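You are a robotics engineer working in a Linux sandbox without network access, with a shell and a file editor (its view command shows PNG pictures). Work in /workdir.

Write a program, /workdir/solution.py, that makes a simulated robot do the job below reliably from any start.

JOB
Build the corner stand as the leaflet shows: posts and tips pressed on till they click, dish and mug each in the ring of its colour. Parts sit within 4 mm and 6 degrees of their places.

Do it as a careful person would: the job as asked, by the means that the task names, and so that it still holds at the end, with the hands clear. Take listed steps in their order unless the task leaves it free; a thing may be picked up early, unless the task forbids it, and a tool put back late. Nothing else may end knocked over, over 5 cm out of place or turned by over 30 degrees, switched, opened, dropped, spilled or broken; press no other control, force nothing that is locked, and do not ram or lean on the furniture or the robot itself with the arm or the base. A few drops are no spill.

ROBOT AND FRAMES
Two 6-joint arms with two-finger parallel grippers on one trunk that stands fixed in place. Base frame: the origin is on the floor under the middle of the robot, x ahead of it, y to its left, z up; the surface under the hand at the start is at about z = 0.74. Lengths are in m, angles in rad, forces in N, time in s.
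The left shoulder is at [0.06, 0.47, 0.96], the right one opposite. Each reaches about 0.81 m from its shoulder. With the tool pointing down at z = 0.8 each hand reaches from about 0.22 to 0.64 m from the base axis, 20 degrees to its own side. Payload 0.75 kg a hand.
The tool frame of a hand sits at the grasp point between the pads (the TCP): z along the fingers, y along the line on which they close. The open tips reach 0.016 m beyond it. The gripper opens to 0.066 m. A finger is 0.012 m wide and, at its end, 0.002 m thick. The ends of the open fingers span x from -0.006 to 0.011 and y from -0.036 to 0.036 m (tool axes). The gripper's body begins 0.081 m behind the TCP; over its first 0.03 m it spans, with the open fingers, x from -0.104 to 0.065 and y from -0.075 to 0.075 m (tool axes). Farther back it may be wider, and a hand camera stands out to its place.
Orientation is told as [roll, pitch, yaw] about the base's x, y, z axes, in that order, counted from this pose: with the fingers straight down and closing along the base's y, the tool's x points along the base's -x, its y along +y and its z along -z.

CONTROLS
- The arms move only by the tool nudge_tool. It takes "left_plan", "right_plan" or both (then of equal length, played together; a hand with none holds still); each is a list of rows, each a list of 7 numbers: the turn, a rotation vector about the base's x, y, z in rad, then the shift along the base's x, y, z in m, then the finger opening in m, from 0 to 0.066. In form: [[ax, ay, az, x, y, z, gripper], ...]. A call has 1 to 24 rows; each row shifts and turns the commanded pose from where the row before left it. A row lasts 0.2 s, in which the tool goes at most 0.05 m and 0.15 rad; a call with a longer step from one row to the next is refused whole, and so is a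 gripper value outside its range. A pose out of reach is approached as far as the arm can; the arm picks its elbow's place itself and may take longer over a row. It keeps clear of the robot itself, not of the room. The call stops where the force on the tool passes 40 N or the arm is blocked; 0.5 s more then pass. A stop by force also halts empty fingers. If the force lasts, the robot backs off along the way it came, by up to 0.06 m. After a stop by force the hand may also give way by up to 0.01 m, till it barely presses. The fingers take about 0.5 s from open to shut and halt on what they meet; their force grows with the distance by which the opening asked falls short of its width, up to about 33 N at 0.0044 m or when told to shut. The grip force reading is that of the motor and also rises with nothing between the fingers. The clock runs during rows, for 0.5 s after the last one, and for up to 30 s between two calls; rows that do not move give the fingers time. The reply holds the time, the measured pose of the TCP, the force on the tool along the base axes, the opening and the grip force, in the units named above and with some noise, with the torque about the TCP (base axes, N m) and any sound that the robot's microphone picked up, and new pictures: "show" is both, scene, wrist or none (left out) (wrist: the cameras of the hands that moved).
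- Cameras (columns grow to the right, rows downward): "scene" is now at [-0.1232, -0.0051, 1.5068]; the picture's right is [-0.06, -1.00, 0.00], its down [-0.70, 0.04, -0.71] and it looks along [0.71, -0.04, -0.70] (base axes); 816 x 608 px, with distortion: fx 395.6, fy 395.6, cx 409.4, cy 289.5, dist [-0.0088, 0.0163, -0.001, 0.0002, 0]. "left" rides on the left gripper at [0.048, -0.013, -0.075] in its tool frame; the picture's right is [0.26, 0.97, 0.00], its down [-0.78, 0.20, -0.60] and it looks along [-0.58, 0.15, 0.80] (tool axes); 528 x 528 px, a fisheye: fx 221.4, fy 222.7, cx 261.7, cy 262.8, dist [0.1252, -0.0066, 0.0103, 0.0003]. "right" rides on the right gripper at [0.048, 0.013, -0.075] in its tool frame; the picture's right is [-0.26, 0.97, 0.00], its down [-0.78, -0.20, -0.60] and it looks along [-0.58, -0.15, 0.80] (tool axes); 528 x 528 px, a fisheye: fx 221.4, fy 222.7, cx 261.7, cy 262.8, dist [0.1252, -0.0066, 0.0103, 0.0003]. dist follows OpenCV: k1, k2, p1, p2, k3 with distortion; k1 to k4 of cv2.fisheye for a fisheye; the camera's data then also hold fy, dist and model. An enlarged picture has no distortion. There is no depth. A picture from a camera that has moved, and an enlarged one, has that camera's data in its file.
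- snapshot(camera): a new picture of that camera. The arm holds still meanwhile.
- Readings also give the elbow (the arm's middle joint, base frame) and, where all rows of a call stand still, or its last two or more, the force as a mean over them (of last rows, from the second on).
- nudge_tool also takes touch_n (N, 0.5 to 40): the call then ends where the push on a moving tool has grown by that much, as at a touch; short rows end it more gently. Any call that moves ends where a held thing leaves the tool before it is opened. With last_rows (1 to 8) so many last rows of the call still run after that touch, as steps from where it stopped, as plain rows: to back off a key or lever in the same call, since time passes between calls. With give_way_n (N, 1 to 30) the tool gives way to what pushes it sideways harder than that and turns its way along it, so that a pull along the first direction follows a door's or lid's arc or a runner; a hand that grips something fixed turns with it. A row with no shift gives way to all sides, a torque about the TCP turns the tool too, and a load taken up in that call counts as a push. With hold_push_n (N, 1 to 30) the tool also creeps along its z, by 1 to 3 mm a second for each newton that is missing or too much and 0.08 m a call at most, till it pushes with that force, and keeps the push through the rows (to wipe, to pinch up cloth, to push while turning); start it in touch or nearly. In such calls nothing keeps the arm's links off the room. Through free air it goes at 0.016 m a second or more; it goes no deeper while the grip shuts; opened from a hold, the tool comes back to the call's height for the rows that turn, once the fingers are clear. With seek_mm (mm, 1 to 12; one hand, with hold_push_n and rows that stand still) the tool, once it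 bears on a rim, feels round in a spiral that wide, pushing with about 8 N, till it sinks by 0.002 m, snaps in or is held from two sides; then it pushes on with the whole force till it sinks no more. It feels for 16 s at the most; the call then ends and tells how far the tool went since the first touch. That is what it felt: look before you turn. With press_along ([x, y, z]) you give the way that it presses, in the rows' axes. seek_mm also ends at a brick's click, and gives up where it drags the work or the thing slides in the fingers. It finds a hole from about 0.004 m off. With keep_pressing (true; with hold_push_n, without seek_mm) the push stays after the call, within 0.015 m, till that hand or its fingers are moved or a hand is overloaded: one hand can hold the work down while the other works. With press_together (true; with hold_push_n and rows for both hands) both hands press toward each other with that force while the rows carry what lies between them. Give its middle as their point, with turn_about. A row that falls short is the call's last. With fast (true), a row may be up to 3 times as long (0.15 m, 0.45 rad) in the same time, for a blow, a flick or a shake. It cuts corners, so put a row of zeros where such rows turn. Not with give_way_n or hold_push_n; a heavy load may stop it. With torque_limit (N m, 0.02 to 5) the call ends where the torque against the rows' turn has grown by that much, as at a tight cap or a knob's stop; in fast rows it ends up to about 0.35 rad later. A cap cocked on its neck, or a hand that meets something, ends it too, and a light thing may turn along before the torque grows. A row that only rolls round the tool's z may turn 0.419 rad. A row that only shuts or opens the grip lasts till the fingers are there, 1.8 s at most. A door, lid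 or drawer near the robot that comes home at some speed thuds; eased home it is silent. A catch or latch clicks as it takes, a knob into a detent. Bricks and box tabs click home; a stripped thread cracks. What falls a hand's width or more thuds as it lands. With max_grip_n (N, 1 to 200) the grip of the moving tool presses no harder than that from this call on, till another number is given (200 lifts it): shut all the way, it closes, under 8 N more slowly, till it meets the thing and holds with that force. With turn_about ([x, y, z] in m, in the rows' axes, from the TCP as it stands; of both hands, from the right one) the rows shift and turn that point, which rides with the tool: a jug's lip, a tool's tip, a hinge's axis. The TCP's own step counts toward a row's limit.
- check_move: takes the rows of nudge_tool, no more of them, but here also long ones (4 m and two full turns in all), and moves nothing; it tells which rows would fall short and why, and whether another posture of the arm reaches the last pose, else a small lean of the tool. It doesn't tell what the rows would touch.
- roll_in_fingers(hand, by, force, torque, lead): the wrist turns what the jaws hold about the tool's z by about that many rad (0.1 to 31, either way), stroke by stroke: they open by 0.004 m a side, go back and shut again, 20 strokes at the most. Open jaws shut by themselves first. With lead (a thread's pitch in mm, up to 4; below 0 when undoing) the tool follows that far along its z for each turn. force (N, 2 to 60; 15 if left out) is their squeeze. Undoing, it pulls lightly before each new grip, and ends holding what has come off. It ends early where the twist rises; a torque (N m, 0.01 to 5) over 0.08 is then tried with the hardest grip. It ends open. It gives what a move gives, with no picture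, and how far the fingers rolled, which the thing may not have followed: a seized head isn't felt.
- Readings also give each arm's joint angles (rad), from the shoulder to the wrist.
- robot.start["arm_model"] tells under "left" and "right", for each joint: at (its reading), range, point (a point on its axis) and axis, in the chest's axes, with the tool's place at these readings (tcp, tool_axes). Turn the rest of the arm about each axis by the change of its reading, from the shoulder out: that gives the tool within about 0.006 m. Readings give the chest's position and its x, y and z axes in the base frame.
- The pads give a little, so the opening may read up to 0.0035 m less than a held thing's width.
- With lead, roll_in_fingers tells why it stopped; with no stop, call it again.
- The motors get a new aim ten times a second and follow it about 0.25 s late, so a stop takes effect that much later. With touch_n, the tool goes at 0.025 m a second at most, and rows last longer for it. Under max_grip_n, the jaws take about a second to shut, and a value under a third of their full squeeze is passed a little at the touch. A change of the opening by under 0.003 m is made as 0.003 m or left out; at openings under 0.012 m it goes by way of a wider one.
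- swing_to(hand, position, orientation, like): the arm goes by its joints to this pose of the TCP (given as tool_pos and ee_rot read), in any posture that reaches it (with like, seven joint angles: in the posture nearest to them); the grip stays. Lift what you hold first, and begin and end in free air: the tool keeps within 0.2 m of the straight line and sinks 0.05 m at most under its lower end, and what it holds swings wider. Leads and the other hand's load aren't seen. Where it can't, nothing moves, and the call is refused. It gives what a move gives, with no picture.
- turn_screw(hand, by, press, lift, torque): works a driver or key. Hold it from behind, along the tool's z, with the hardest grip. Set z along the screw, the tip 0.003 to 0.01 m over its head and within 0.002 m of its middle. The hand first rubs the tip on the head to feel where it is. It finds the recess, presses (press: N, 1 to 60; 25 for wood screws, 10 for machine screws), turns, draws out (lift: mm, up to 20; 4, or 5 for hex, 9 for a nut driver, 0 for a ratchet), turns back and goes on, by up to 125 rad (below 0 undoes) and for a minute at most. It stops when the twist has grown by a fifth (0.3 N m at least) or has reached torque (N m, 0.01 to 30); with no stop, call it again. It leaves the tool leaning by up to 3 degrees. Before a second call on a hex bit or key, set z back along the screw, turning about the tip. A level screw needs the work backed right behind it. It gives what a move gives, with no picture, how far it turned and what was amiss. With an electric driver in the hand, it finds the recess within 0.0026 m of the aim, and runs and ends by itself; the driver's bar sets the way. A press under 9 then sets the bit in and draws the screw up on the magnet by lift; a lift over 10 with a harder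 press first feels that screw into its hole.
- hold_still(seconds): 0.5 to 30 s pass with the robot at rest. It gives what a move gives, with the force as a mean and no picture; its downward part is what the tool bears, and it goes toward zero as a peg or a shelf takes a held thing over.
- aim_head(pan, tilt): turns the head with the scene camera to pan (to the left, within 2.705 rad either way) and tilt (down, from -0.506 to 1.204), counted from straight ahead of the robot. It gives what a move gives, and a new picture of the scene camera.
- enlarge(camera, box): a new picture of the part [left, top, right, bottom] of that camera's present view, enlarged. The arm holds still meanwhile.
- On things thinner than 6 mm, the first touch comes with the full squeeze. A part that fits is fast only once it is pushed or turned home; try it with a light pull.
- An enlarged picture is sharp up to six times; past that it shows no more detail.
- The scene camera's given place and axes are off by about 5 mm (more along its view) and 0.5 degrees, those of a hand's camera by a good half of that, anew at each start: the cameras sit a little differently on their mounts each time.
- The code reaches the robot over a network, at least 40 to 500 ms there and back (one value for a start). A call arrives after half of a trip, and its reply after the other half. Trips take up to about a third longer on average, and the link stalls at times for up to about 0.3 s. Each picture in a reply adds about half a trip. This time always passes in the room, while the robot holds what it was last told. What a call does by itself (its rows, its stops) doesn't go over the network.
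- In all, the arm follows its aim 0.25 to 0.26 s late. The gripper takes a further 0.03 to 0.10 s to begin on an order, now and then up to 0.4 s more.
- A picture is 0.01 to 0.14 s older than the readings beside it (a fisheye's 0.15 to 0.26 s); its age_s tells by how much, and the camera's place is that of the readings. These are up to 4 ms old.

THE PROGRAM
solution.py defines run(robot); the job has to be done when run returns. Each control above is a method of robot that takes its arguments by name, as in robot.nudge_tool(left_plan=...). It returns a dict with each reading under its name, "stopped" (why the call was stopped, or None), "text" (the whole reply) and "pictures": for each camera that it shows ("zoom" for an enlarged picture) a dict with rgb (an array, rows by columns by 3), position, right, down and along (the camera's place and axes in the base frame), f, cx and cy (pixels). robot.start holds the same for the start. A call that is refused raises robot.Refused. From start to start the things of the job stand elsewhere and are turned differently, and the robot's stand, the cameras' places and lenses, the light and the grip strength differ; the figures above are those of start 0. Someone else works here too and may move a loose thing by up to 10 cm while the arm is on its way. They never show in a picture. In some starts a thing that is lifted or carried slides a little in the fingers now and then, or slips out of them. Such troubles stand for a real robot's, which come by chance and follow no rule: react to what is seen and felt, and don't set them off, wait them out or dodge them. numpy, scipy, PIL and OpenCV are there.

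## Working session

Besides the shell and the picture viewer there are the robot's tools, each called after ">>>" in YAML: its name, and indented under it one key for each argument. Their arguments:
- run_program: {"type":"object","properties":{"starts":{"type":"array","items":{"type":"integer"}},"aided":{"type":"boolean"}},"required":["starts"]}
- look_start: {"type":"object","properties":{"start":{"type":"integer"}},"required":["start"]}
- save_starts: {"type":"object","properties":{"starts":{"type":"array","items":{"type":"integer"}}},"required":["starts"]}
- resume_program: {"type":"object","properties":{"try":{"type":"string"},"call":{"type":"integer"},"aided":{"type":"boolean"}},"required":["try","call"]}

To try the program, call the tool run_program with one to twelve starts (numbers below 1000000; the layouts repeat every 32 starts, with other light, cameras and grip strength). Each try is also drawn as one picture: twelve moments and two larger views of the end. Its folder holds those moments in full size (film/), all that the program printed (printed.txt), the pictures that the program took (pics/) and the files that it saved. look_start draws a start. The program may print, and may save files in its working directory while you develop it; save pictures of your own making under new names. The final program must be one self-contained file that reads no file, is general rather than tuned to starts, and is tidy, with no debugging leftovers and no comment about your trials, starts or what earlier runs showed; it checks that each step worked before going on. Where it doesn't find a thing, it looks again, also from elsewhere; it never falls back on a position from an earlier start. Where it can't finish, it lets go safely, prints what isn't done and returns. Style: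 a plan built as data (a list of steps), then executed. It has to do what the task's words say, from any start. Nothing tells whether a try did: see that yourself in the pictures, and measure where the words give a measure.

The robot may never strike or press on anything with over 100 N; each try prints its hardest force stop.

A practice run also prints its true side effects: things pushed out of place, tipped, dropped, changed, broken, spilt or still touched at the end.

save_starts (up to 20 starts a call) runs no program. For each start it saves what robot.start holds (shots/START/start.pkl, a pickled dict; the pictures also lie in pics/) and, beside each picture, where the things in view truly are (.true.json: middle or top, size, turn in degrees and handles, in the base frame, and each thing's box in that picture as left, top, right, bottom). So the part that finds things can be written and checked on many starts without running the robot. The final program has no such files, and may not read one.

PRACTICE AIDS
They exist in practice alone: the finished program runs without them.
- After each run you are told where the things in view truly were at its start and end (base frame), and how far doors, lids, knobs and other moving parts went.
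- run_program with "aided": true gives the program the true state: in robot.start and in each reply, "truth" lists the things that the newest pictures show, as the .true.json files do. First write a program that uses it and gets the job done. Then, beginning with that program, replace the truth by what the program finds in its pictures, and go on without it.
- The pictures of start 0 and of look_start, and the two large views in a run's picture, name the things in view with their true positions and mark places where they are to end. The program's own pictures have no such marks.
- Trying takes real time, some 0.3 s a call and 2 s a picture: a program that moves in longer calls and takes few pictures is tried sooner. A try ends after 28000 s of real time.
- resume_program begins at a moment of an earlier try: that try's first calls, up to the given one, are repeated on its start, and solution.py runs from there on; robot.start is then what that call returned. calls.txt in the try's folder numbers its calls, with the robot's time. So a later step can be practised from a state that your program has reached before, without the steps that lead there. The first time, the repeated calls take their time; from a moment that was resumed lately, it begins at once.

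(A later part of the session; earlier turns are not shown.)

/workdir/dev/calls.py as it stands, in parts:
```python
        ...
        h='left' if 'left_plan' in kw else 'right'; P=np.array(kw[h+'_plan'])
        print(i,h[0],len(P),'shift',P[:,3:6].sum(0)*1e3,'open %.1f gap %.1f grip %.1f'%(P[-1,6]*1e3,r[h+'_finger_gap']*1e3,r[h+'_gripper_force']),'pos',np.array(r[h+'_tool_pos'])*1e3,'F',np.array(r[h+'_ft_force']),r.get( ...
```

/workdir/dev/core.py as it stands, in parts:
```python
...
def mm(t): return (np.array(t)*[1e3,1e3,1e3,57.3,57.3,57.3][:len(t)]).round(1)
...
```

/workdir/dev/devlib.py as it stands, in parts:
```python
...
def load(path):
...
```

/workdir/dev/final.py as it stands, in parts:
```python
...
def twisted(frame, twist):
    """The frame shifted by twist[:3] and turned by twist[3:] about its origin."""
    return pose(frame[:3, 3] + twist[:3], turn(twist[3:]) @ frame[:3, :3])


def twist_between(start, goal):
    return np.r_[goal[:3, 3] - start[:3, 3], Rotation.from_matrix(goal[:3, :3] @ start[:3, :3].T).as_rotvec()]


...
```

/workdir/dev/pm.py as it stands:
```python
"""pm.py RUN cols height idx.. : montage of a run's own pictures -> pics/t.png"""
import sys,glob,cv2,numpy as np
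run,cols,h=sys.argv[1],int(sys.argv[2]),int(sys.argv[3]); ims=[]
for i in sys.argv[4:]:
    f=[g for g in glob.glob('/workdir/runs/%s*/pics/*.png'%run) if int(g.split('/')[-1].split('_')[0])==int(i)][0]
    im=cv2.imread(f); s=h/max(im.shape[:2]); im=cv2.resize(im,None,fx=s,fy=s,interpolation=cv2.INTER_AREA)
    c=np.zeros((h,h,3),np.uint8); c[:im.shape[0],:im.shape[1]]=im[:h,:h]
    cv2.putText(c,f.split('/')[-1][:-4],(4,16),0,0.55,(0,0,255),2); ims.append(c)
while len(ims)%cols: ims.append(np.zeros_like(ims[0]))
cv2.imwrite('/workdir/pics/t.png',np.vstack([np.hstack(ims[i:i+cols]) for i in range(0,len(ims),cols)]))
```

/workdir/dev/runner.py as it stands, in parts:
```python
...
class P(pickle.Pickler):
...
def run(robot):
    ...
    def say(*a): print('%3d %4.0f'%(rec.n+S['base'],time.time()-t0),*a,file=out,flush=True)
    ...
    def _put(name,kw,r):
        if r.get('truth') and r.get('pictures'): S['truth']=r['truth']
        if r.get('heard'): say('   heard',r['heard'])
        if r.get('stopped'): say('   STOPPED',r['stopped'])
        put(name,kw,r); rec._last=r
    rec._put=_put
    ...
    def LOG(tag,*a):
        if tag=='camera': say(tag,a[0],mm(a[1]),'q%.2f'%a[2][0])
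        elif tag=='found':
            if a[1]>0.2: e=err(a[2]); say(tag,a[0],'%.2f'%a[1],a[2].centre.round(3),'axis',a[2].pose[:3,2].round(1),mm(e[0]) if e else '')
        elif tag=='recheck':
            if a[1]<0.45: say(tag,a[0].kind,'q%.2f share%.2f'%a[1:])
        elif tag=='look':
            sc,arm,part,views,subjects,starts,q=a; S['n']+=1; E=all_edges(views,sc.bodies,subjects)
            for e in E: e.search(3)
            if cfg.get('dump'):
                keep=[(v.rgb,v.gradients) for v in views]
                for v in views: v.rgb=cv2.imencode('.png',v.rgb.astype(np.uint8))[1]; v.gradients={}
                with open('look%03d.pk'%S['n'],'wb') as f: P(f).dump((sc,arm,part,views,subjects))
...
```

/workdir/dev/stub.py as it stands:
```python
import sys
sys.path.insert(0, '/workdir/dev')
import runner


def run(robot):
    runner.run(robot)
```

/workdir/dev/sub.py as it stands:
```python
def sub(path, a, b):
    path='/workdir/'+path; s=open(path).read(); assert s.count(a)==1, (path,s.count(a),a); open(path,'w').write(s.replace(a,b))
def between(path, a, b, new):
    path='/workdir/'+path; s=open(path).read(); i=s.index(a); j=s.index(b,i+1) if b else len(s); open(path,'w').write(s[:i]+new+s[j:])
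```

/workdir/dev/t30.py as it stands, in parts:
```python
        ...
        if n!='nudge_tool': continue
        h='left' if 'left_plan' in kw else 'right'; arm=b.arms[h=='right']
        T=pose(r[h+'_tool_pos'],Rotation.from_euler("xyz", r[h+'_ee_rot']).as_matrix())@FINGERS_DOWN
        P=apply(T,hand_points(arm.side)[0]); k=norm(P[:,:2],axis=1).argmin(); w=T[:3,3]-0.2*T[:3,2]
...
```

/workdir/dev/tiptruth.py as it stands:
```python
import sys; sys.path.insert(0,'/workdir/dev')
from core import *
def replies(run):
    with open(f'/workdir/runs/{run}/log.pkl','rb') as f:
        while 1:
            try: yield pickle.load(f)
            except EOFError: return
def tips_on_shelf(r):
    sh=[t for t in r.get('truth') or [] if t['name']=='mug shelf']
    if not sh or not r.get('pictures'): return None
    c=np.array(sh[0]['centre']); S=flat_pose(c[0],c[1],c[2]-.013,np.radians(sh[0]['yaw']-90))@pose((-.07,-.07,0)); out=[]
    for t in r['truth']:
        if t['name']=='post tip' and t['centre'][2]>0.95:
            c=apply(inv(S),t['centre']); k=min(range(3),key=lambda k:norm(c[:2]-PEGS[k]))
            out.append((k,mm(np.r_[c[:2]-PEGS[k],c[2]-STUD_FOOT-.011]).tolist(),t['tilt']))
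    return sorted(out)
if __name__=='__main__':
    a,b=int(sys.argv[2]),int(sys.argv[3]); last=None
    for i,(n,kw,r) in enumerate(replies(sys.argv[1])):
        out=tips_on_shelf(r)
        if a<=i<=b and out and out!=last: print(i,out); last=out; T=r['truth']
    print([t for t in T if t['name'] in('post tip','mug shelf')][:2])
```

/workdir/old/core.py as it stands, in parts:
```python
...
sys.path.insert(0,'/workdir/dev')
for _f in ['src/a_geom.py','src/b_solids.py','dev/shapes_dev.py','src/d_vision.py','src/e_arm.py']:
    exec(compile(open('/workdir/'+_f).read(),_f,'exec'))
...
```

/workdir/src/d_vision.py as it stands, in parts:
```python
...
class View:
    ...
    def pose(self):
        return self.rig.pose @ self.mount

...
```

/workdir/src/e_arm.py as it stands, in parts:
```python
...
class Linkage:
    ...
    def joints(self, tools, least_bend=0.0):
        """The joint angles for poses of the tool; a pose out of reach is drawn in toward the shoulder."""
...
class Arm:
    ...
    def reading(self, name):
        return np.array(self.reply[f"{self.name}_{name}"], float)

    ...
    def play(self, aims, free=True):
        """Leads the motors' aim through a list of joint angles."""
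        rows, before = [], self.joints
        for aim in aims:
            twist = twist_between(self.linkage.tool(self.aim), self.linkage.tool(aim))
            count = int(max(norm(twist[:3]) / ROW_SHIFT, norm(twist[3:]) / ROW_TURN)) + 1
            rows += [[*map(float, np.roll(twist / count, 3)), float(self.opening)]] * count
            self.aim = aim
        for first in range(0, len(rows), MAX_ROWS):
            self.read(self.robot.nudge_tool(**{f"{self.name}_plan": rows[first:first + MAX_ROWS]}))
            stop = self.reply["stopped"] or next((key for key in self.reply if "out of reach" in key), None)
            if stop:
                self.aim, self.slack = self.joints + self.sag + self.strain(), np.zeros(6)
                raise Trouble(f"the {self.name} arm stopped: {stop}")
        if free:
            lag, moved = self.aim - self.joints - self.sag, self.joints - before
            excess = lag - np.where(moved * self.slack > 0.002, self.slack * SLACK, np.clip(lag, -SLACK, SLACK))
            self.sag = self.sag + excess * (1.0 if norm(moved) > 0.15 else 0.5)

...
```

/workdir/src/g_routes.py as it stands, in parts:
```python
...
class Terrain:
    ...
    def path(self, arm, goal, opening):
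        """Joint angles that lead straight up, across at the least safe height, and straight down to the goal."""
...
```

```bash
cd /workdir; cat > dev/t40.py <<'EOF'
import sys; sys.path.insert(0,'/workdir/dev')
from tiptruth import *
run,a,b=sys.argv[1],int(sys.argv[2]),int(sys.argv[3]); prev=None
def P(r,h): return pose(r[h+'_tool_pos'],Rotation.from_euler('xyz',r[h+'_ee_rot']).as_matrix())
for i,(n,kw,r) in enumerate(replies(run)):
    if a<=i<=b and n=='nudge_tool':
        h='left' if 'left_plan' in kw else 'right'; rows=np.array(kw[h+'_plan']); 
        T=P(prev,h)
        for row in rows: T=twisted(T,np.roll(row[:6],3))
        print(i,h,len(rows),'shift',mm(rows[:,3:6].sum(0)),'lagchange',mm(twist_between(P(r,h),T)),'pos',r[h+'_tool_pos'],'F',r[h+'_ft_force'],'dt %.1f'%(r['time']-prev['time']))
        if any('out of' in k for k in r) or r['stopped']: print('    ',r['text'][:420].replace('\n',' | '), {k:v for k,v in r.items() if 'out of' in k})
    if 'left_tool_pos' in r: prev=r
    if i>b: break
EOF
python3 dev/t40.py 033_start19 242 258; python3 dev/t40.py 035_start24 483 499;  python3 dev/t40.py 032_start31 582 590
```

```text
242 left 6 shift [  1.5   5.8 -55.2] lagchange [ 0.8 -2.4  1.3  0.3  0.  -0.2] pos [0.2867, -0.0226, 0.7929] F [-0.2, -1.0, 0.7] dt 3.4
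243 left 1 shift [0. 0. 0.] lagchange [-0.2 -0.5  0.7 -0.2  0.1 -0. ] pos [0.2869, -0.0221, 0.7922] F [0.0, -0.4, 1.1] dt 1.0
245 left 3 shift [-0.3 -7.7 -8.1] lagchange [-1.1 -6.9 -2.7 -0.8 -0.4 -0.8] pos [0.2877, -0.0229, 0.7868] F [-0.9, 3.8, 1.2] dt 2.6
     time: 402.8 | left_tool_pos: [0.2877, -0.0229, 0.7868] | left_ee_rot: [0.024, 0.434, -2.721] | left_ft_force: [-0.9, 3.8, 1.2] | left_torque: [0.09, 0.01, 0.04] | left_finger_gap: 0.0409 | left_gripper_force: 0.1 | left_joint angles: [1.293, 0.908, 0.0, 1.11, -0.468, 1.203, -1.246] | left_elbow: [0.1351, 0.2072, 1.098] | left hand out of reach, approached as far as the arm can: row 2 (row 2: the arm would meet the robot's body; short  {'left hand out of reach, approached as far as the arm can': "row 2 (row 2: the arm would meet the robot's body; short by 0.003 m and 0.0 rad)"}
246 left 1 shift [0. 0. 0.] lagchange [-0.1  0.2 -0.1  0.   0.   0. ] pos [0.2878, -0.0231, 0.7869] F [-1.3, 4.8, 0.8] dt 1.0
247 left 24 shift [154.  259.9 302.2] lagchange [-4.4  8.9  6.  -1.3 -0.1  0.2] pos [0.4462, 0.2279, 1.0831] F [4.6, -3.8, 1.8] dt 5.8
248 left 24 shift [-145.8  334.5  -47.8] lagchange [ 3.  -2.3 -9.7 -1.5 -0.1 -0.8] pos [0.2974, 0.5647, 1.045] F [2.0, 0.4, 0.9] dt 5.6
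249 left 2 shift [0. 0. 0.] lagchange [0.1 0.  0.2 0.  0.  0. ] pos [0.2973, 0.5647, 1.0448] F [1.3, -0.2, 1.9] dt 1.2
250 right 1 shift [0. 0. 0.] lagchange [0. 0. 0. 0. 0. 0.] pos [0.3061, -0.5511, 1.0506] F [0.0, 1.3, -0.3] dt 1.1
256 left 24 shift [ 137.1 -377.9   39.2] lagchange [ 1.6 -2.1  3.8  0.1 -0.2 -0.4] pos [0.4327, 0.1888, 1.0801] F [-2.9, 2.7, -1.8] dt 9.9
257 left 21 shift [-147.8 -208.9 -247.1] lagchange [-2.3  0.3 -5.1  0.2  0.3 -0.1] pos [0.2872, -0.0204, 0.8381] F [0.5, -1.1, 0.9] dt 5.0
258 left 1 shift [0. 0. 0.] lagchange [ 0.1 -0.1  0.3  0.   0.   0. ] pos [0.2871, -0.0203, 0.8378] F [0.8, -0.7, 1.2] dt 1.0
483 left 7 shift [ 0.4  6.3 -9.3] lagchange [-0.3 -1.7  2.6 -0.3 -0.3  0.3] pos [0.3272, -0.0234, 0.7792] F [-0.7, 3.2, 1.7] dt 4.4
484 left 3 shift [  2.2 -12.6   2.3] lagchange [-0.7 -3.9  2.9 -0.7 -0.1 -0.8] pos [0.3301, -0.0321, 0.7786] F [-1.2, 2.9, 1.1] dt 1.3
485 left 3 shift [-0.9 -0.6  2.5] lagchange [-0.9  2.9 -3.4  0.7  0.3  0.1] pos [0.3301, -0.0356, 0.7845] F [-1.8, 7.3, 1.2] dt 1.3
486 left 4 shift [ -2.7  10.3 -16.1] lagchange [-0.9  3.  -7.1  1.1 -0.   1.1] pos [0.3283, -0.0283, 0.7755] F [0.6, -3.0, 0.8] dt 1.2
     time: 830.8 | left_tool_pos: [0.3283, -0.0283, 0.7755] | left_ee_rot: [0.005, -0.798, 0.527] | left_ft_force: [0.6, -3.0, 0.8] | left_torque: [0.11, -0.01, 0.03] | left_finger_gap: 0.0402 | left_gripper_force: 0.0 | left_joint angles: [1.321, 1.23, 0.0, 0.641, -0.756, 1.557, 1.976] | left_elbow: [0.135, 0.1771, 1.0038] | left hand out of reach, approached as far as the arm can: row 2 (row 2: joint 2 at its end (1 is at the shoulder);  {'left hand out of reach, approached as far as the arm can': 'row 2 (row 2: joint 2 at its end (1 is at the shoulder); short by 0.005 m and 0.017 rad)'}
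487 left 1 shift [0. 0. 0.] lagchange [ 0.1  0.   0.2 -0.  -0.1 -0.1] pos [0.3282, -0.0283, 0.7753] F [0.0, -3.5, -0.7] dt 1.0
488 left 24 shift [130.9 266.3 309.5] lagchange [-4.5  7.3  4.8  0.1 -1.  -0.4] pos [0.4636, 0.2307, 1.08] F [2.9, -3.3, 1.7] dt 6.0
489 left 24 shift [-144.9  313.2  -21.6] lagchange [  2.7  -2.1 -10.3   1.6   0.3  -0.5] pos [0.316, 0.546, 1.0687] F [1.8, 0.1, 1.3] dt 5.6
490 left 2 shift [0. 0. 0.] lagchange [0.  0.  0.1 0.  0.  0. ] pos [0.316, 0.546, 1.0686] F [2.0, -0.1, 1.0] dt 1.2
491 right 1 shift [0. 0. 0.] lagchange [0. 0. 0. 0. 0. 0.] pos [0.2986, -0.5629, 1.0562] F [-0.4, 0.4, -0.2] dt 0.9
497 left 24 shift [ 155.2 -336.7   29.8] lagchange [ 0.9 -0.2  4.3 -0.7  0.1  0.5] pos [0.4702, 0.2095, 1.094] F [-3.8, 2.9, -2.2] dt 10.5
498 left 24 shift [-154.6 -249.8 -266.5] lagchange [-1.2 -2.9 -2.4 -0.   0.3 -0.7] pos [0.3168, -0.0374, 0.8299] F [-1.1, -0.4, 1.6] dt 5.5
499 left 1 shift [0. 0. 0.] lagchange [ 0.   0.   0.7 -0.1 -0.1 -0.1] pos [0.3168, -0.0374, 0.8292] F [-0.7, 0.4, 1.5] dt 0.9
583 right 6 shift [ -9.   -3.  -60.7] lagchange [ -5.1  -2.6 -40.4   0.5   0.7   0.8] pos [0.2938, -0.2026, 0.8232] F [-0.8, 0.7, 1.0] dt 3.5
     time: 1025.2 | left_tool_pos: [0.2981, 0.5498, 1.0525] | left_ee_rot: [0.093, -0.344, 0.197] | left_ft_force: [-0.2, 0.6, 0.1] | left_torque: [-0.03, 0.01, -0.01] | left_finger_gap: 0.0 | left_gripper_force: 23.6 | left_joint angles: [-0.269, -0.59, 0.0, 2.168, -0.073, 1.215, -0.044] | left_elbow: [-0.0532, 0.439, 1.2421] | right_tool_pos: [0.2938, -0.2026, 0.8232] | right_ee_rot: [0.009, 0.644, 2.693] | right_ft_force: [-0.8, 0.7, 1.0] | r {'right hand out of reach, approached as far as the arm can': "row 2 (row 2: the arm would meet the robot's body; short by 0.01 m and 0.0 rad)"}
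584 left 1 shift [0. 0. 0.] lagchange [0. 0. 0. 0. 0. 0.] pos [0.2981, 0.5498, 1.0525] F [-0.3, 0.8, 0.4] dt 1.0
585 left 1 shift [0. 0. 0.] lagchange [-0.4 -0.9 -0.4 -0.2  0.1 -0.1] pos [0.2985, 0.5507, 1.0529] F [2.0, 0.2, 0.3] dt 1.1
586 right 1 shift [0. 0. 0.] lagchange [0.  0.1 0.1 0.  0.  0. ] pos [0.2936, -0.203, 0.8228] F [0.4, 0.6, 2.0] dt 1.0
587 right 24 shift [  59.8 -184.9  218.4] lagchange [-0.5 -2.4  5.5  0.8 -0.8 -0.3] pos [0.3539, -0.3855, 1.0357] F [2.7, 2.3, 1.4] dt 5.9
588 right 23 shift [ -61.  -175.3    0.8] lagchange [-0.7  0.4 -3.9  0.8 -0.5  0.7] pos [0.2936, -0.5612, 1.0404] F [2.1, -0.1, 0.3] dt 5.3
```

```bash
cd /workdir; python3 dev/pm.py 039_start1019 4 480 794 798 815 839 868 873 891 895 909 913 938 942; cat runs/039_start1019/pics/9{09,13,42}_left.json runs/039_start1019/pics/{623,626,690,693}_left.json | sed 's/"f":.*//;'; echo; python3 - <<'EOF'
import json
for n in (623,626,690,693,715,718,735,909,913,942):
    d=json.load(open('/workdir/runs/039_start1019/pics/%d_left.json'%n)); print(n,d['position'],d['along'],d['right'])
EOF
```

```text
{"position": [0.3607, -0.0862, 0.9164], "right": [-0.3373, -0.9387, 0.0701], "down": [-0.919, 0.3446, 0.192], "along": [-0.2044, 0.0003, -0.9788], 
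623 [0.4683, 0.4065, 0.9182] [0.65, 0.1526, -0.7445] [-0.2608, 0.9649, -0.03]
626 [0.4694, 0.4113, 0.8677] [0.6715, 0.1211, -0.7311] [-0.1981, 0.98, -0.0195]
690 [0.2504, -0.0427, 0.8897] [0.3373, -0.7964, -0.5019] [0.8953, 0.4362, -0.0905]
693 [0.2538, -0.0483, 0.8413] [0.3545, -0.7907, -0.4992] [0.8895, 0.4498, -0.0807]
715 [0.3407, -0.0013, 0.8696] [0.9118, 0.0977, -0.3989] [-0.1521, 0.9826, -0.107]
718 [0.3486, -0.0048, 0.8258] [0.9016, 0.1187, -0.416] [-0.1847, 0.9752, -0.122]
735 [0.433, 0.1893, 1.0851] [0.8958, -0.1847, -0.4044] [0.1363, 0.9799, -0.1457]
909 [0.3607, -0.0862, 0.9164] [-0.2044, 0.0003, -0.9788] [-0.3373, -0.9387, 0.0701]
913 [0.3607, -0.0864, 0.8767] [-0.1943, -0.0622, -0.979] [-0.322, -0.9387, 0.1236]
942 [0.3949, 0.031, 0.9604] [0.9498, 0.2859, 0.127] [-0.271, 0.9547, -0.1227]
```

View /workdir/pics/t.png

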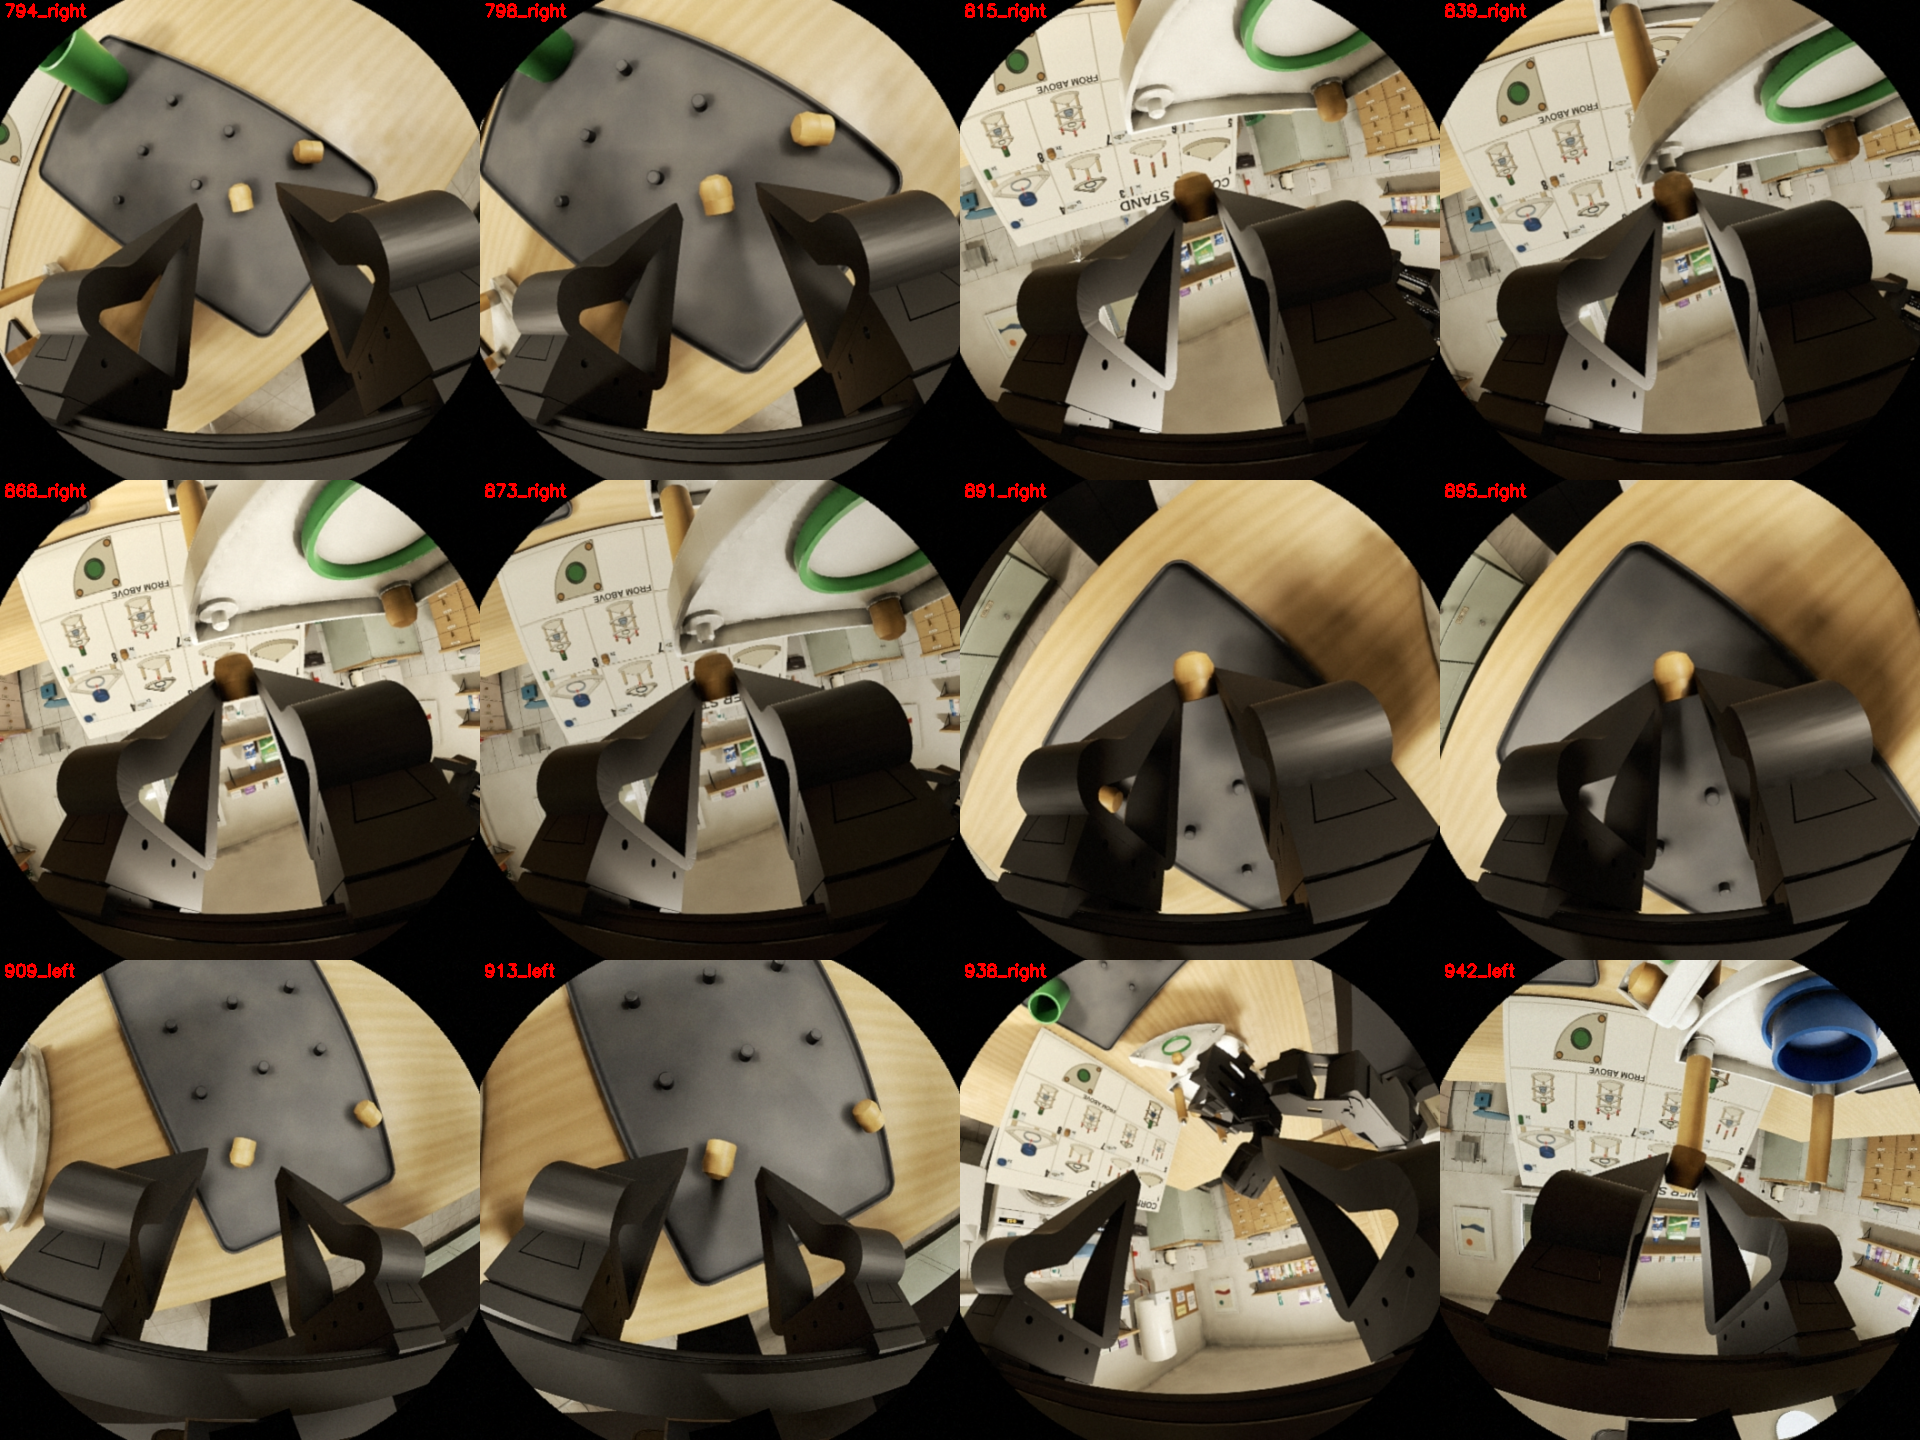

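```bash
cd /workdir; cat > /tmp/e2.py <<'EOF'
import sys; sys.path.insert(0,'/workdir/dev')
from sub import *
sub('src/e_arm.py','''            self.sag = self.sag + excess *''','''            LOG("lag", self, excess)
            self.sag = self.sag + excess *''')
sub('dev/runner.py',"""        if r.get('stopped'): say('   STOPPED',r['stopped'])
""","""        if r.get('stopped'): say('   STOPPED',r['stopped'],[r.get(h+'_ft_force') for h in('left','right')])
        for k in r:
            if 'out of reach' in k: say('   SHORT',r[k])
""")
sub('dev/runner.py',"""        elif tag=='recheck':""","""        elif tag=='lag':
            if abs(a[1]).max()>0.02 or abs(a[0].sag).max()>0.05: say('   LAG',a[0].name,(a[1]*1e3).round(),'sag',(a[0].sag*1e3).round(),'q',a[0].joints.round(2),'F',a[0].reading('ft_force'))
        elif tag=='recheck':""")
EOF
python3 /tmp/e2.py; cp dev/final.py dev/final_039.py; cp dev/stub.py solution.py; cat dev/cfg.json
```

```text
{"dump":1}
```

>>> run_program:
  starts: [1019,2019,2022,2046,2047,2027,2042,2043]
  aided: true

```text
start 1019: the program ran to its end; ended at 2992 s after 988 calls; force stops 1, the hardest at 40 N; side effects: none; picture: runs/040_start1019/film.png
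truly, at the start (base frame, m): marble stand base middle [0.457, 0.12, 0.756], turned -79.0 degrees; soap shelf middle [0.342, 0.357, 0.759], turned -91.0 degrees; mug shelf middle [0.512, 0.355, 0.758], turned -91.0 degrees; round soap dish middle [0.551, -0.062, 0.757], turned -16.0 degrees; tooth mug middle [0.563, -0.153, 0.782], turned -90.0 degrees; bamboo post middle [0.48, -0.055, 0.792], turned -90.0 degrees; bamboo post middle [0.48, -0.11, 0.792], turned -90.0 degrees; bamboo post middle [0.48, -0.165, 0.792], turned -90.0 degrees; bamboo post middle [0.415, -0.055, 0.792], turned -90.0 degrees; bamboo post middle [0.415, -0.11, 0.792], turned -90.0 degrees; bamboo post middle [0.415, -0.165, 0.792], turned -90.0 degrees; post tip middle [0.429, 0.007, 0.751], turned 112.0 degrees; post tip middle [0.354, -0.121, 0.756], turned 28.0 degrees; post tip middle [0.288, -0.11, 0.756], turned 64.0 degrees; black post tray middle [0.445, -0.11, 0.747], turned -90.0 degrees; black shelf tray middle [0.427, 0.356, 0.745], turned -91.0 degrees
truly, at the end (base frame, m): marble stand base middle [0.457, 0.121, 0.756], turned -79.0 degrees; soap shelf middle [0.342, 0.357, 0.759], turned -91.0 degrees; mug shelf middle [0.512, 0.355, 0.758], turned -91.0 degrees; round soap dish middle [0.521, -0.069, 0.757], turned -14.0 degrees; tooth mug middle [0.563, -0.153, 0.782], turned -90.0 degrees; bamboo post middle [0.502, 0.186, 0.807], turned -141.0 degrees; bamboo post middle [0.522, 0.079, 0.807], turned -19.0 degrees; bamboo post middle [0.395, 0.166, 0.807], turned 24.0 degrees; bamboo post middle [0.415, -0.055, 0.792], turned -90.0 degrees; bamboo post middle [0.415, -0.11, 0.792], turned -90.0 degrees; bamboo post middle [0.415, -0.165, 0.792], turned -90.0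 degrees; post tip middle [0.429, 0.007, 0.751], turned 112.0 degrees; post tip middle [0.354, -0.121, 0.756], turned 28.0 degrees; post tip middle [0.288, -0.11, 0.756], turned 64.0 degrees; black shelf tray middle [0.427, 0.356, 0.745], turned -91.0 degrees
Trouble: the left camera does not show the tip where expected
Trouble: the left arm stopped: stopped in row 3 (left hand): the force on the tool passed its limit at 40 N (the readings are from after the stop); the commanded pose is now the measured one
Trouble: the left camera does not show the tray where expected
Trouble: the left camera does not show the post where expected
Trouble: no loose soap shelf is to be seen
Trouble: no loose soap shelf is to be seen
Trouble: no loose soap shelf is to be seen
Trouble: no loose soap shelf is to be seen
Trouble: no loose soap shelf is to be seen
Trouble: no loose soap shelf is to be seen
Trouble: no loose soap shelf is to be seen
Trouble: no loose soap shelf is to be seen
Trouble: no arm can take a soap shelf to its seat
Trouble: no arm can take a soap shelf to its seat
Trouble: no arm can take a soap shelf to its seat
Trouble: no arm can take a soap shelf to its seat
Not done: soap shelf on the base, dish on the soap shelf, post on the soap shelf, post on the soap shelf, post on the soap shelf, mug shelf on the soap shelf, tip on the mug shelf, tip on the mug shelf, tip on the mug shelf, mug on the mug shelf

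start 2019: the program ran to its end; ended at 1885 s after 1058 calls; force stops 0; side effects: none; picture: runs/040_start2019/film.png
truly, at the start (base frame, m): marble stand base middle [0.416, 0.199, 0.756], turned -76.0 degrees; soap shelf middle [0.366, 0.415, 0.759], turned -87.0 degrees; mug shelf middle [0.536, 0.424, 0.758], turned -87.0 degrees; round soap dish middle [0.563, -0.017, 0.757], turned -90.0 degrees; tooth mug middle [0.7, -0.077, 0.777], turned 25.0 degrees; bamboo post middle [0.48, -0.005, 0.792], turned -90.0 degrees; bamboo post middle [0.48, -0.06, 0.792], turned -90.0 degrees; bamboo post middle [0.48, -0.115, 0.792], turned -90.0 degrees; bamboo post middle [0.415, -0.005, 0.792], turned -90.0 degrees; bamboo post middle [0.415, -0.06, 0.792], turned -90.0 degrees; bamboo post middle [0.415, -0.115, 0.792], turned -90.0 degrees; post tip middle [0.359, -0.096, 0.756], turned -170.0 degrees; post tip middle [0.477, 0.05, 0.751], turned 93.0 degrees; post tip middle [0.288, -0.031, 0.756], turned -168.0 degrees; black post tray middle [0.445, -0.06, 0.747], turned -90.0 degrees; black shelf tray middle [0.451, 0.419, 0.745], turned -87.0 degrees
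truly, at the end (base frame, m): marble stand base middle [0.416, 0.199, 0.756], turned -76.0 degrees; soap shelf middle [0.416, 0.2, 0.86], turned -76.0 degrees; mug shelf middle [0.416, 0.2, 0.96], turned -75.0 degrees; round soap dish middle [0.421, 0.208, 0.871], turned 180.0 degrees; tooth mug middle [0.7, -0.077, 0.777], turned 25.0 degrees; bamboo post middle [0.351, 0.241, 0.807], turned 78.0 degrees; bamboo post middle [0.351, 0.241, 0.909], turned 71.0 degrees; bamboo post middle [0.484, 0.162, 0.807], turned -63.0 degrees; bamboo post middle [0.456, 0.268, 0.909], turned -77.0 degrees; bamboo post middle [0.483, 0.163, 0.909], turned -93.0 degrees; post tip middle [0.483, 0.163, 0.975], turned -155.0 degrees; post tip middle [0.455, 0.269, 0.975], turned 122.0 degrees; post tip middle [0.288, -0.031, 0.756], turned -168.0 degrees; black shelf tray middle [0.451, 0.419, 0.745], turned -87.0 degrees
Trouble: the left camera does not show the mug shelf where expected
Trouble: no arm can take a tip to its seat
Trouble: no arm can take a tip to its seat
Trouble: no arm can take a tip to its seat
Trouble: no arm can take a tip to its seat
Trouble: the right camera does not show the things near it where expected
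Trouble: the right camera does not show the things near it where expected
Trouble: the right camera does not show the things near it where expected
Trouble: the right camera does not show the things near it where expected
Trouble: the right camera does not show the things near it where expected
Trouble: the right camera does not show the things near it where expected
Trouble: the right camera does not show the things near it where expected
Trouble: the right camera does not show the things near it where expected
Trouble: the right camera does not show the things near it where expected
Trouble: the right camera does not show the tip where expected
Not done: tip on the mug shelf, mug on the mug shelf

start 2022: the program ran to its end; ended at 1304 s after 801 calls; force stops 0; side effects: none; picture: runs/040_start2022/film.png
truly, at the start (base frame, m): marble stand base middle [0.442, 0.18, 0.756], turned -117.0 degrees; soap shelf middle [0.34, 0.409, 0.759], turned -89.0 degrees; mug shelf middle [0.51, 0.412, 0.758], turned -89.0 degrees; round soap dish middle [0.583, -0.021, 0.757], turned -46.0 degrees; tooth mug middle [0.528, -0.103, 0.782], turned 1.0 degrees; bamboo post middle [0.482, -0.004, 0.792], turned -90.0 degrees; bamboo post middle [0.482, -0.059, 0.792], turned -90.0 degrees; bamboo post middle [0.482, -0.114, 0.792], turned -90.0 degrees; bamboo post middle [0.417, -0.005, 0.792], turned -90.0 degrees; bamboo post middle [0.417, -0.06, 0.792], turned -90.0 degrees; bamboo post middle [0.417, -0.115, 0.792], turned -90.0 degrees; post tip middle [0.371, -0.017, 0.756], turned 21.0 degrees; post tip middle [0.356, -0.137, 0.756], turned 69.0 degrees; post tip middle [0.379, -0.074, 0.756], turned 93.0 degrees; black post tray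 middle [0.447, -0.059, 0.747], turned -90.0 degrees; black shelf tray middle [0.425, 0.41, 0.745], turned -89.0 degrees
truly, at the end (base frame, m): marble stand base middle [0.442, 0.18, 0.756], turned -117.0 degrees; soap shelf middle [0.441, 0.18, 0.86], turned -117.0 degrees; mug shelf middle [0.441, 0.179, 0.96], turned -117.0 degrees; round soap dish middle [0.451, 0.183, 0.871], turned -163.0 degrees; tooth mug middle [0.448, 0.181, 0.999], turned -72.0 degrees; bamboo post middle [0.42, 0.254, 0.807], turned -176.0 degrees; bamboo post middle [0.42, 0.254, 0.909], turned 153.0 degrees; bamboo post middle [0.467, 0.107, 0.807], turned -75.0 degrees; bamboo post middle [0.467, 0.107, 0.909], turned -106.0 degrees; post tip middle [0.467, 0.106, 0.975], turned 38.0 degrees; post tip middle [0.42, 0.253, 0.975], turned 152.0 degrees; post tip middle [0.517, 0.203, 0.975], turned 112.0 degrees; black shelf tray middle [0.425, 0.41, 0.745], turned -89.0 degrees
Trouble: the fingers did not close on the dish
The stand is built.

start 2046: the program ran to its end; ended at 3457 s after 1218 calls; force stops 0; side effects: none; picture: runs/040_start2046/film.png
truly, at the start (base frame, m): marble stand base middle [0.483, 0.147, 0.756], turned -96.0 degrees; soap shelf middle [0.398, 0.355, 0.759], turned -94.0 degrees; mug shelf middle [0.568, 0.344, 0.758], turned -94.0 degrees; round soap dish middle [0.593, -0.084, 0.757], turned -173.0 degrees; tooth mug middle [0.613, -0.153, 0.782], turned -90.0 degrees; bamboo post middle [0.53, -0.055, 0.792], turned -90.0 degrees; bamboo post middle [0.53, -0.11, 0.792], turned -90.0 degrees; bamboo post middle [0.53, -0.165, 0.792], turned -90.0 degrees; bamboo post middle [0.465, -0.055, 0.792], turned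 -90.0 degrees; bamboo post middle [0.465, -0.11, 0.792], turned -90.0 degrees; bamboo post middle [0.465, -0.165, 0.792], turned -90.0 degrees; post tip middle [0.357, -0.062, 0.756], turned 95.0 degrees; post tip middle [0.545, 0.009, 0.751], turned -166.0 degrees; post tip middle [0.485, 0.016, 0.749], turned 170.0 degrees; black shelf tray middle [0.483, 0.35, 0.745], turned -94.0 degrees; black post tray middle [0.495, -0.11, 0.747], turned -90.0 degrees
truly, at the end (base frame, m): marble stand base middle [0.483, 0.147, 0.756], turned -96.0 degrees; soap shelf middle [0.398, 0.355, 0.759], turned -94.0 degrees; mug shelf middle [0.568, 0.344, 0.758], turned -94.0 degrees; round soap dish middle [0.593, -0.084, 0.757], turned -173.0 degrees; tooth mug middle [0.613, -0.153, 0.782], turned -90.0 degrees; bamboo post middle [0.544, 0.197, 0.807], turned -140.0 degrees; bamboo post middle [0.533, 0.088, 0.807], turned -16.0 degrees; bamboo post middle [0.436, 0.208, 0.807], turned -87.0 degrees; bamboo post middle [0.382, -0.046, 0.757], turned -59.0 degrees; bamboo post middle [0.464, -0.11, 0.792], turned -90.0 degrees; bamboo post middle [0.465, -0.165, 0.792], turned -90.0 degrees; post tip middle [0.344, -0.063, 0.756], turned 92.0 degrees; post tip middle [0.375, -0.071, 0.756], turned 163.0 degrees; post tip middle [0.485, 0.016, 0.749], turned 170.0 degrees; black shelf tray middle [0.483, 0.35, 0.745], turned -94.0 degrees
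Trouble: the right arm stopped: right hand out of reach, approached as far as the arm can
Trouble: the right camera does not show the tray where expected
Trouble: the right camera does not show the tip where expected
Trouble: no loose soap shelf is to be seen
Trouble: no loose soap shelf is to be seen
Trouble: no loose soap shelf is to be seen
Trouble: no loose soap shelf is to be seen
Trouble: no loose soap shelf is to be seen
Trouble: no loose soap shelf is to be seen
Trouble: no loose soap shelf is to be seen
Trouble: no loose soap shelf is to be seen
Trouble: no loose soap shelf is to be seen
Trouble: the left camera does not show the post where expected
Trouble: no loose soap shelf is to be seen
Trouble: no loose soap shelf is to be seen
Trouble: no loose soap shelf is to be seen
Trouble: no loose soap shelf is to be seen
Not done: soap shelf on the base, dish on the soap shelf, post on the soap shelf, post on the soap shelf, post on the soap shelf, mug shelf on the soap shelf, tip on the mug shelf, tip on the mug shelf, tip on the mug shelf, mug on the mug shelf

start 2047: the program ran to its end; ended at 1301 s after 795 calls; force stops 0; side effects: none; picture: runs/040_start2047/film.png
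truly, at the start (base frame, m): marble stand base middle [0.423, 0.069, 0.756], turned -113.0 degrees; soap shelf middle [0.348, 0.308, 0.759], turned -89.0 degrees; mug shelf middle [0.518, 0.312, 0.758], turned -89.0 degrees; round soap dish middle [0.675, -0.225, 0.752], turned 143.0 degrees; tooth mug middle [0.563, -0.203, 0.782], turned -90.0 degrees; bamboo post middle [0.48, -0.105, 0.792], turned -90.0 degrees; bamboo post middle [0.48, -0.16, 0.792], turned -90.0 degrees; bamboo post middle [0.48, -0.215, 0.792], turned -90.0 degrees; bamboo post middle [0.415, -0.105, 0.792], turned -90.0 degrees; bamboo post middle [0.415, -0.16, 0.792], turned -90.0 degrees; bamboo post middle [0.415, -0.215, 0.792], turned -90.0 degrees; post tip middle [0.443, -0.037, 0.749], turned -177.0 degrees; post tip middle [0.299, -0.132, 0.756], turned 149.0 degrees; post tip middle [0.372, -0.118, 0.756], turned 139.0 degrees; black post tray middle [0.445, -0.16, 0.747], turned -90.0 degrees; black shelf tray middle [0.433, 0.31, 0.745], turned -89.0 degrees
truly, at the end (base frame, m): marble stand base middle [0.423, 0.069, 0.756], turned -113.0 degrees; soap shelf middle [0.423, 0.069, 0.86], turned -113.0 degrees; mug shelf middle [0.423, 0.069, 0.96], turned -113.0 degrees; round soap dish middle [0.431, 0.07, 0.871], turned -174.0 degrees; tooth mug middle [0.431, 0.072, 0.999], turned -24.0 degrees; bamboo post middle [0.397, 0.141, 0.807], turned -145.0 degrees; bamboo post middle [0.453, -0.002, 0.807], turned -69.0 degrees; bamboo post middle [0.497, 0.098, 0.807], turned -126.0 degrees; bamboo post middle [0.454, -0.002, 0.909], turned -128.0 degrees; bamboo post middle [0.396, 0.141, 0.909], turned 169.0 degrees; post tip middle [0.396, 0.141, 0.975], turned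 170.0 degrees; post tip middle [0.454, -0.002, 0.975], turned -124.0 degrees; black shelf tray middle [0.433, 0.31, 0.745], turned -89.0 degrees
Trouble: the right camera does not show the mug where expected
The stand is built.

start 2027: the program ran to its end; ended at 1235 s after 800 calls; force stops 0; side effects: none; picture: runs/040_start2027/film.png
truly, at the start (base frame, m): marble stand base middle [0.458, 0.042, 0.756], turned -76.0 degrees; soap shelf middle [0.416, 0.256, 0.759], turned -92.0 degrees; mug shelf middle [0.586, 0.251, 0.758], turned -92.0 degrees; round soap dish middle [0.585, -0.163, 0.757], turned -102.0 degrees; tooth mug middle [0.613, -0.253, 0.782], turned -90.0 degrees; bamboo post middle [0.53, -0.155, 0.792], turned -90.0 degrees; bamboo post middle [0.53, -0.21, 0.792], turned -90.0 degrees; bamboo post middle [0.53, -0.265, 0.792], turned -90.0 degrees; bamboo post middle [0.465, -0.155, 0.792], turned -90.0 degrees; bamboo post middle [0.465, -0.21, 0.792], turned -90.0 degrees; bamboo post middle [0.465, -0.265, 0.792], turned -90.0 degrees; post tip middle [0.444, -0.087, 0.751], turned 39.0 degrees; post tip middle [0.346, -0.185, 0.756], turned 102.0 degrees; post tip middle [0.626, -0.086, 0.751], turned -68.0 degrees; black post tray middle [0.495, -0.21, 0.747], turned -90.0 degrees; black shelf tray middle [0.501, 0.253, 0.745], turned -92.0 degrees
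truly, at the end (base frame, m): marble stand base middle [0.458, 0.042, 0.756], turned -76.0 degrees; soap shelf middle [0.458, 0.041, 0.86], turned -76.0 degrees; mug shelf middle [0.458, 0.04, 0.96], turned -76.0 degrees; round soap dish middle [0.464, 0.049, 0.871], turned -27.0 degrees; tooth mug middle [0.461, 0.047, 0.999], turned -106.0 degrees; bamboo post middle [0.499, 0.109, 0.807], turned -120.0 degrees; bamboo post middle [0.393, 0.083, 0.807], turned -134.0 degrees; bamboo post middle [0.394, 0.083, 0.909], turned -166.0 degrees; bamboo post middle [0.525, 0.003, 0.909], turned 179.0 degrees; bamboo post middle [0.5, 0.109, 0.909], turned -166.0 degrees; post tip middle [0.525, 0.002, 0.975], turned -20.0 degrees; post tip middle [0.5, 0.108, 0.975], turned 114.0 degrees; post tip middle [0.394, 0.082, 0.975], turned -99.0 degrees
Trouble: the left camera does not show the things near it where expected
The stand is built.

start 2042: the program ran to its end; ended at 917 s after 536 calls; force stops 0; side effects: none; picture: runs/040_start2042/film.png
truly, at the start (base frame, m): marble stand base middle [0.495, 0.076, 0.756], turned -104.0 degrees; soap shelf middle [0.407, 0.318, 0.759], turned -91.0 degrees; mug shelf middle [0.577, 0.313, 0.758], turned -91.0 degrees; round soap dish middle [0.598, -0.169, 0.757], turned -170.0 degrees; tooth mug middle [0.735, -0.181, 0.777], turned 27.0 degrees; bamboo post middle [0.53, -0.105, 0.792], turned -90.0 degrees; bamboo post middle [0.53, -0.16, 0.792], turned -90.0 degrees; bamboo post middle [0.53, -0.215, 0.792], turned -90.0 degrees; bamboo post middle [0.465, -0.105, 0.792], turned -90.0 degrees; bamboo post middle [0.465, -0.16, 0.792], turned -90.0 degrees; bamboo post middle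 [0.465, -0.215, 0.792], turned -90.0 degrees; post tip middle [0.386, -0.085, 0.756], turned 0.0 degrees; post tip middle [0.58, -0.043, 0.751], turned 164.0 degrees; post tip middle [0.421, -0.179, 0.756], turned 105.0 degrees; black post tray middle [0.495, -0.16, 0.747], turned -90.0 degrees; black shelf tray middle [0.492, 0.315, 0.745], turned -91.0 degrees
truly, at the end (base frame, m): marble stand base middle [0.495, 0.077, 0.756], turned -105.0 degrees; soap shelf middle [0.494, 0.077, 0.86], turned -105.0 degrees; mug shelf middle [0.577, 0.313, 0.758], turned -91.0 degrees; round soap dish middle [0.58, -0.13, 0.757], turned 171.0 degrees; tooth mug middle [0.735, -0.181, 0.777], turned 27.0 degrees; bamboo post middle [0.53, -0.105, 0.792], turned -90.0 degrees; bamboo post middle [0.458, 0.144, 0.807], turned -132.0 degrees; bamboo post middle [0.535, 0.011, 0.807], turned -150.0 degrees; bamboo post middle [0.465, -0.16, 0.792], turned -90.0 degrees; bamboo post middle [0.465, -0.215, 0.792], turned -90.0 degrees; post tip middle [0.386, -0.085, 0.756], turned 0.0 degrees; post tip middle [0.58, -0.043, 0.751], turned 164.0 degrees; post tip middle [0.421, -0.179, 0.756], turned 105.0 degrees; black shelf tray middle [0.492, 0.315, 0.745], turned -91.0 degrees
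Trouble: the fingers did not close on the dish
Trouble: the fingers did not close on the dish
Trouble: the fingers did not close on the dish
Trouble: the fingers did not close on the dish
Trouble: the fingers did not close on the dish
Trouble: the fingers did not close on the dish
Trouble: the fingers did not close on the dish
Trouble: the fingers did not close on the dish
Trouble: the fingers did not close on the dish
Trouble: the fingers did not close on the dish
Trouble: the right camera does not show the dish where expected
Trouble: the fingers did not close on the dish
Trouble: the fingers did not close on the dish
Trouble: the fingers did not close on the dish
Not done: dish on the soap shelf, post on the soap shelf, post on the soap shelf, post on the soap shelf, mug shelf on the soap shelf, tip on the mug shelf, tip on the mug shelf, tip on the mug shelf, mug on the mug shelf

start 2043: the program ran to its end; ended at 1937 s after 1133 calls; force stops 1, the hardest at 44 N; side effects: none; picture: runs/040_start2043/film.png
truly, at the start (base frame, m): marble stand base middle [0.457, 0.12, 0.756], turned -79.0 degrees; soap shelf middle [0.342, 0.357, 0.759], turned -91.0 degrees; mug shelf middle [0.512, 0.355, 0.758], turned -91.0 degrees; round soap dish middle [0.551, -0.062, 0.757], turned -16.0 degrees; tooth mug middle [0.563, -0.153, 0.782], turned -90.0 degrees; bamboo post middle [0.48, -0.055, 0.792], turned -90.0 degrees; bamboo post middle [0.48, -0.11, 0.792], turned -90.0 degrees; bamboo post middle [0.48, -0.165, 0.792], turned -90.0 degrees; bamboo post middle [0.415, -0.055, 0.792], turned -90.0 degrees; bamboo post middle [0.415, -0.11, 0.792], turned -90.0 degrees; bamboo post middle [0.415, -0.165, 0.792], turned -90.0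 degrees; post tip middle [0.429, 0.007, 0.751], turned 112.0 degrees; post tip middle [0.354, -0.121, 0.756], turned 28.0 degrees; post tip middle [0.288, -0.11, 0.756], turned 64.0 degrees; black shelf tray middle [0.427, 0.356, 0.745], turned -91.0 degrees; black post tray middle [0.445, -0.11, 0.747], turned -90.0 degrees
truly, at the end (base frame, m): marble stand base middle [0.456, 0.12, 0.756], turned -79.0 degrees; soap shelf middle [0.456, 0.121, 0.86], turned -79.0 degrees; mug shelf middle [0.594, 0.198, 0.761], turned -62.0 degrees; round soap dish middle [0.459, 0.128, 0.871], turned 86.0 degrees; tooth mug middle [0.567, -0.154, 0.782], turned -90.0 degrees; bamboo post middle [0.501, 0.186, 0.807], turned -138.0 degrees; bamboo post middle [0.5, 0.187, 0.909], turned -139.0 degrees; bamboo post middle [0.393, 0.165, 0.909], turned 26.0 degrees; bamboo post middle [0.522, 0.079, 0.807], turned -96.0 degrees; bamboo post middle [0.394, 0.165, 0.807], turned 175.0 degrees; bamboo post middle [0.522, 0.08, 0.909], turned 11.0 degrees; post tip middle [0.351, -0.087, 0.756], turned 161.0 degrees; black shelf tray middle [0.428, 0.355, 0.745], turned -91.0 degrees
Trouble: the left arm stopped: stopped in row 1 (left hand): the force on the tool passed its limit at 44 N (the readings are from after the stop); the commanded pose is now the measured one
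Trouble: the right camera does not show the tip where expected
Trouble: the left camera does not show the tip where expected
Trouble: the tip is another way round
Trouble: the left camera does not show the tip where expected
Trouble: the left camera does not show the things near it where expected
Trouble: the left camera does not show the things near it where expected
Trouble: the left camera does not show the things near it where expected
Trouble: the left camera does not show the things near it where expected
Trouble: the left camera does not show the things near it where expected
Trouble: the left camera does not show the things near it where expected
Trouble: the left camera does not show the things near it where expected
Not done: tip on the mug shelf, tip on the mug shelf, mug on the mug shelf
```

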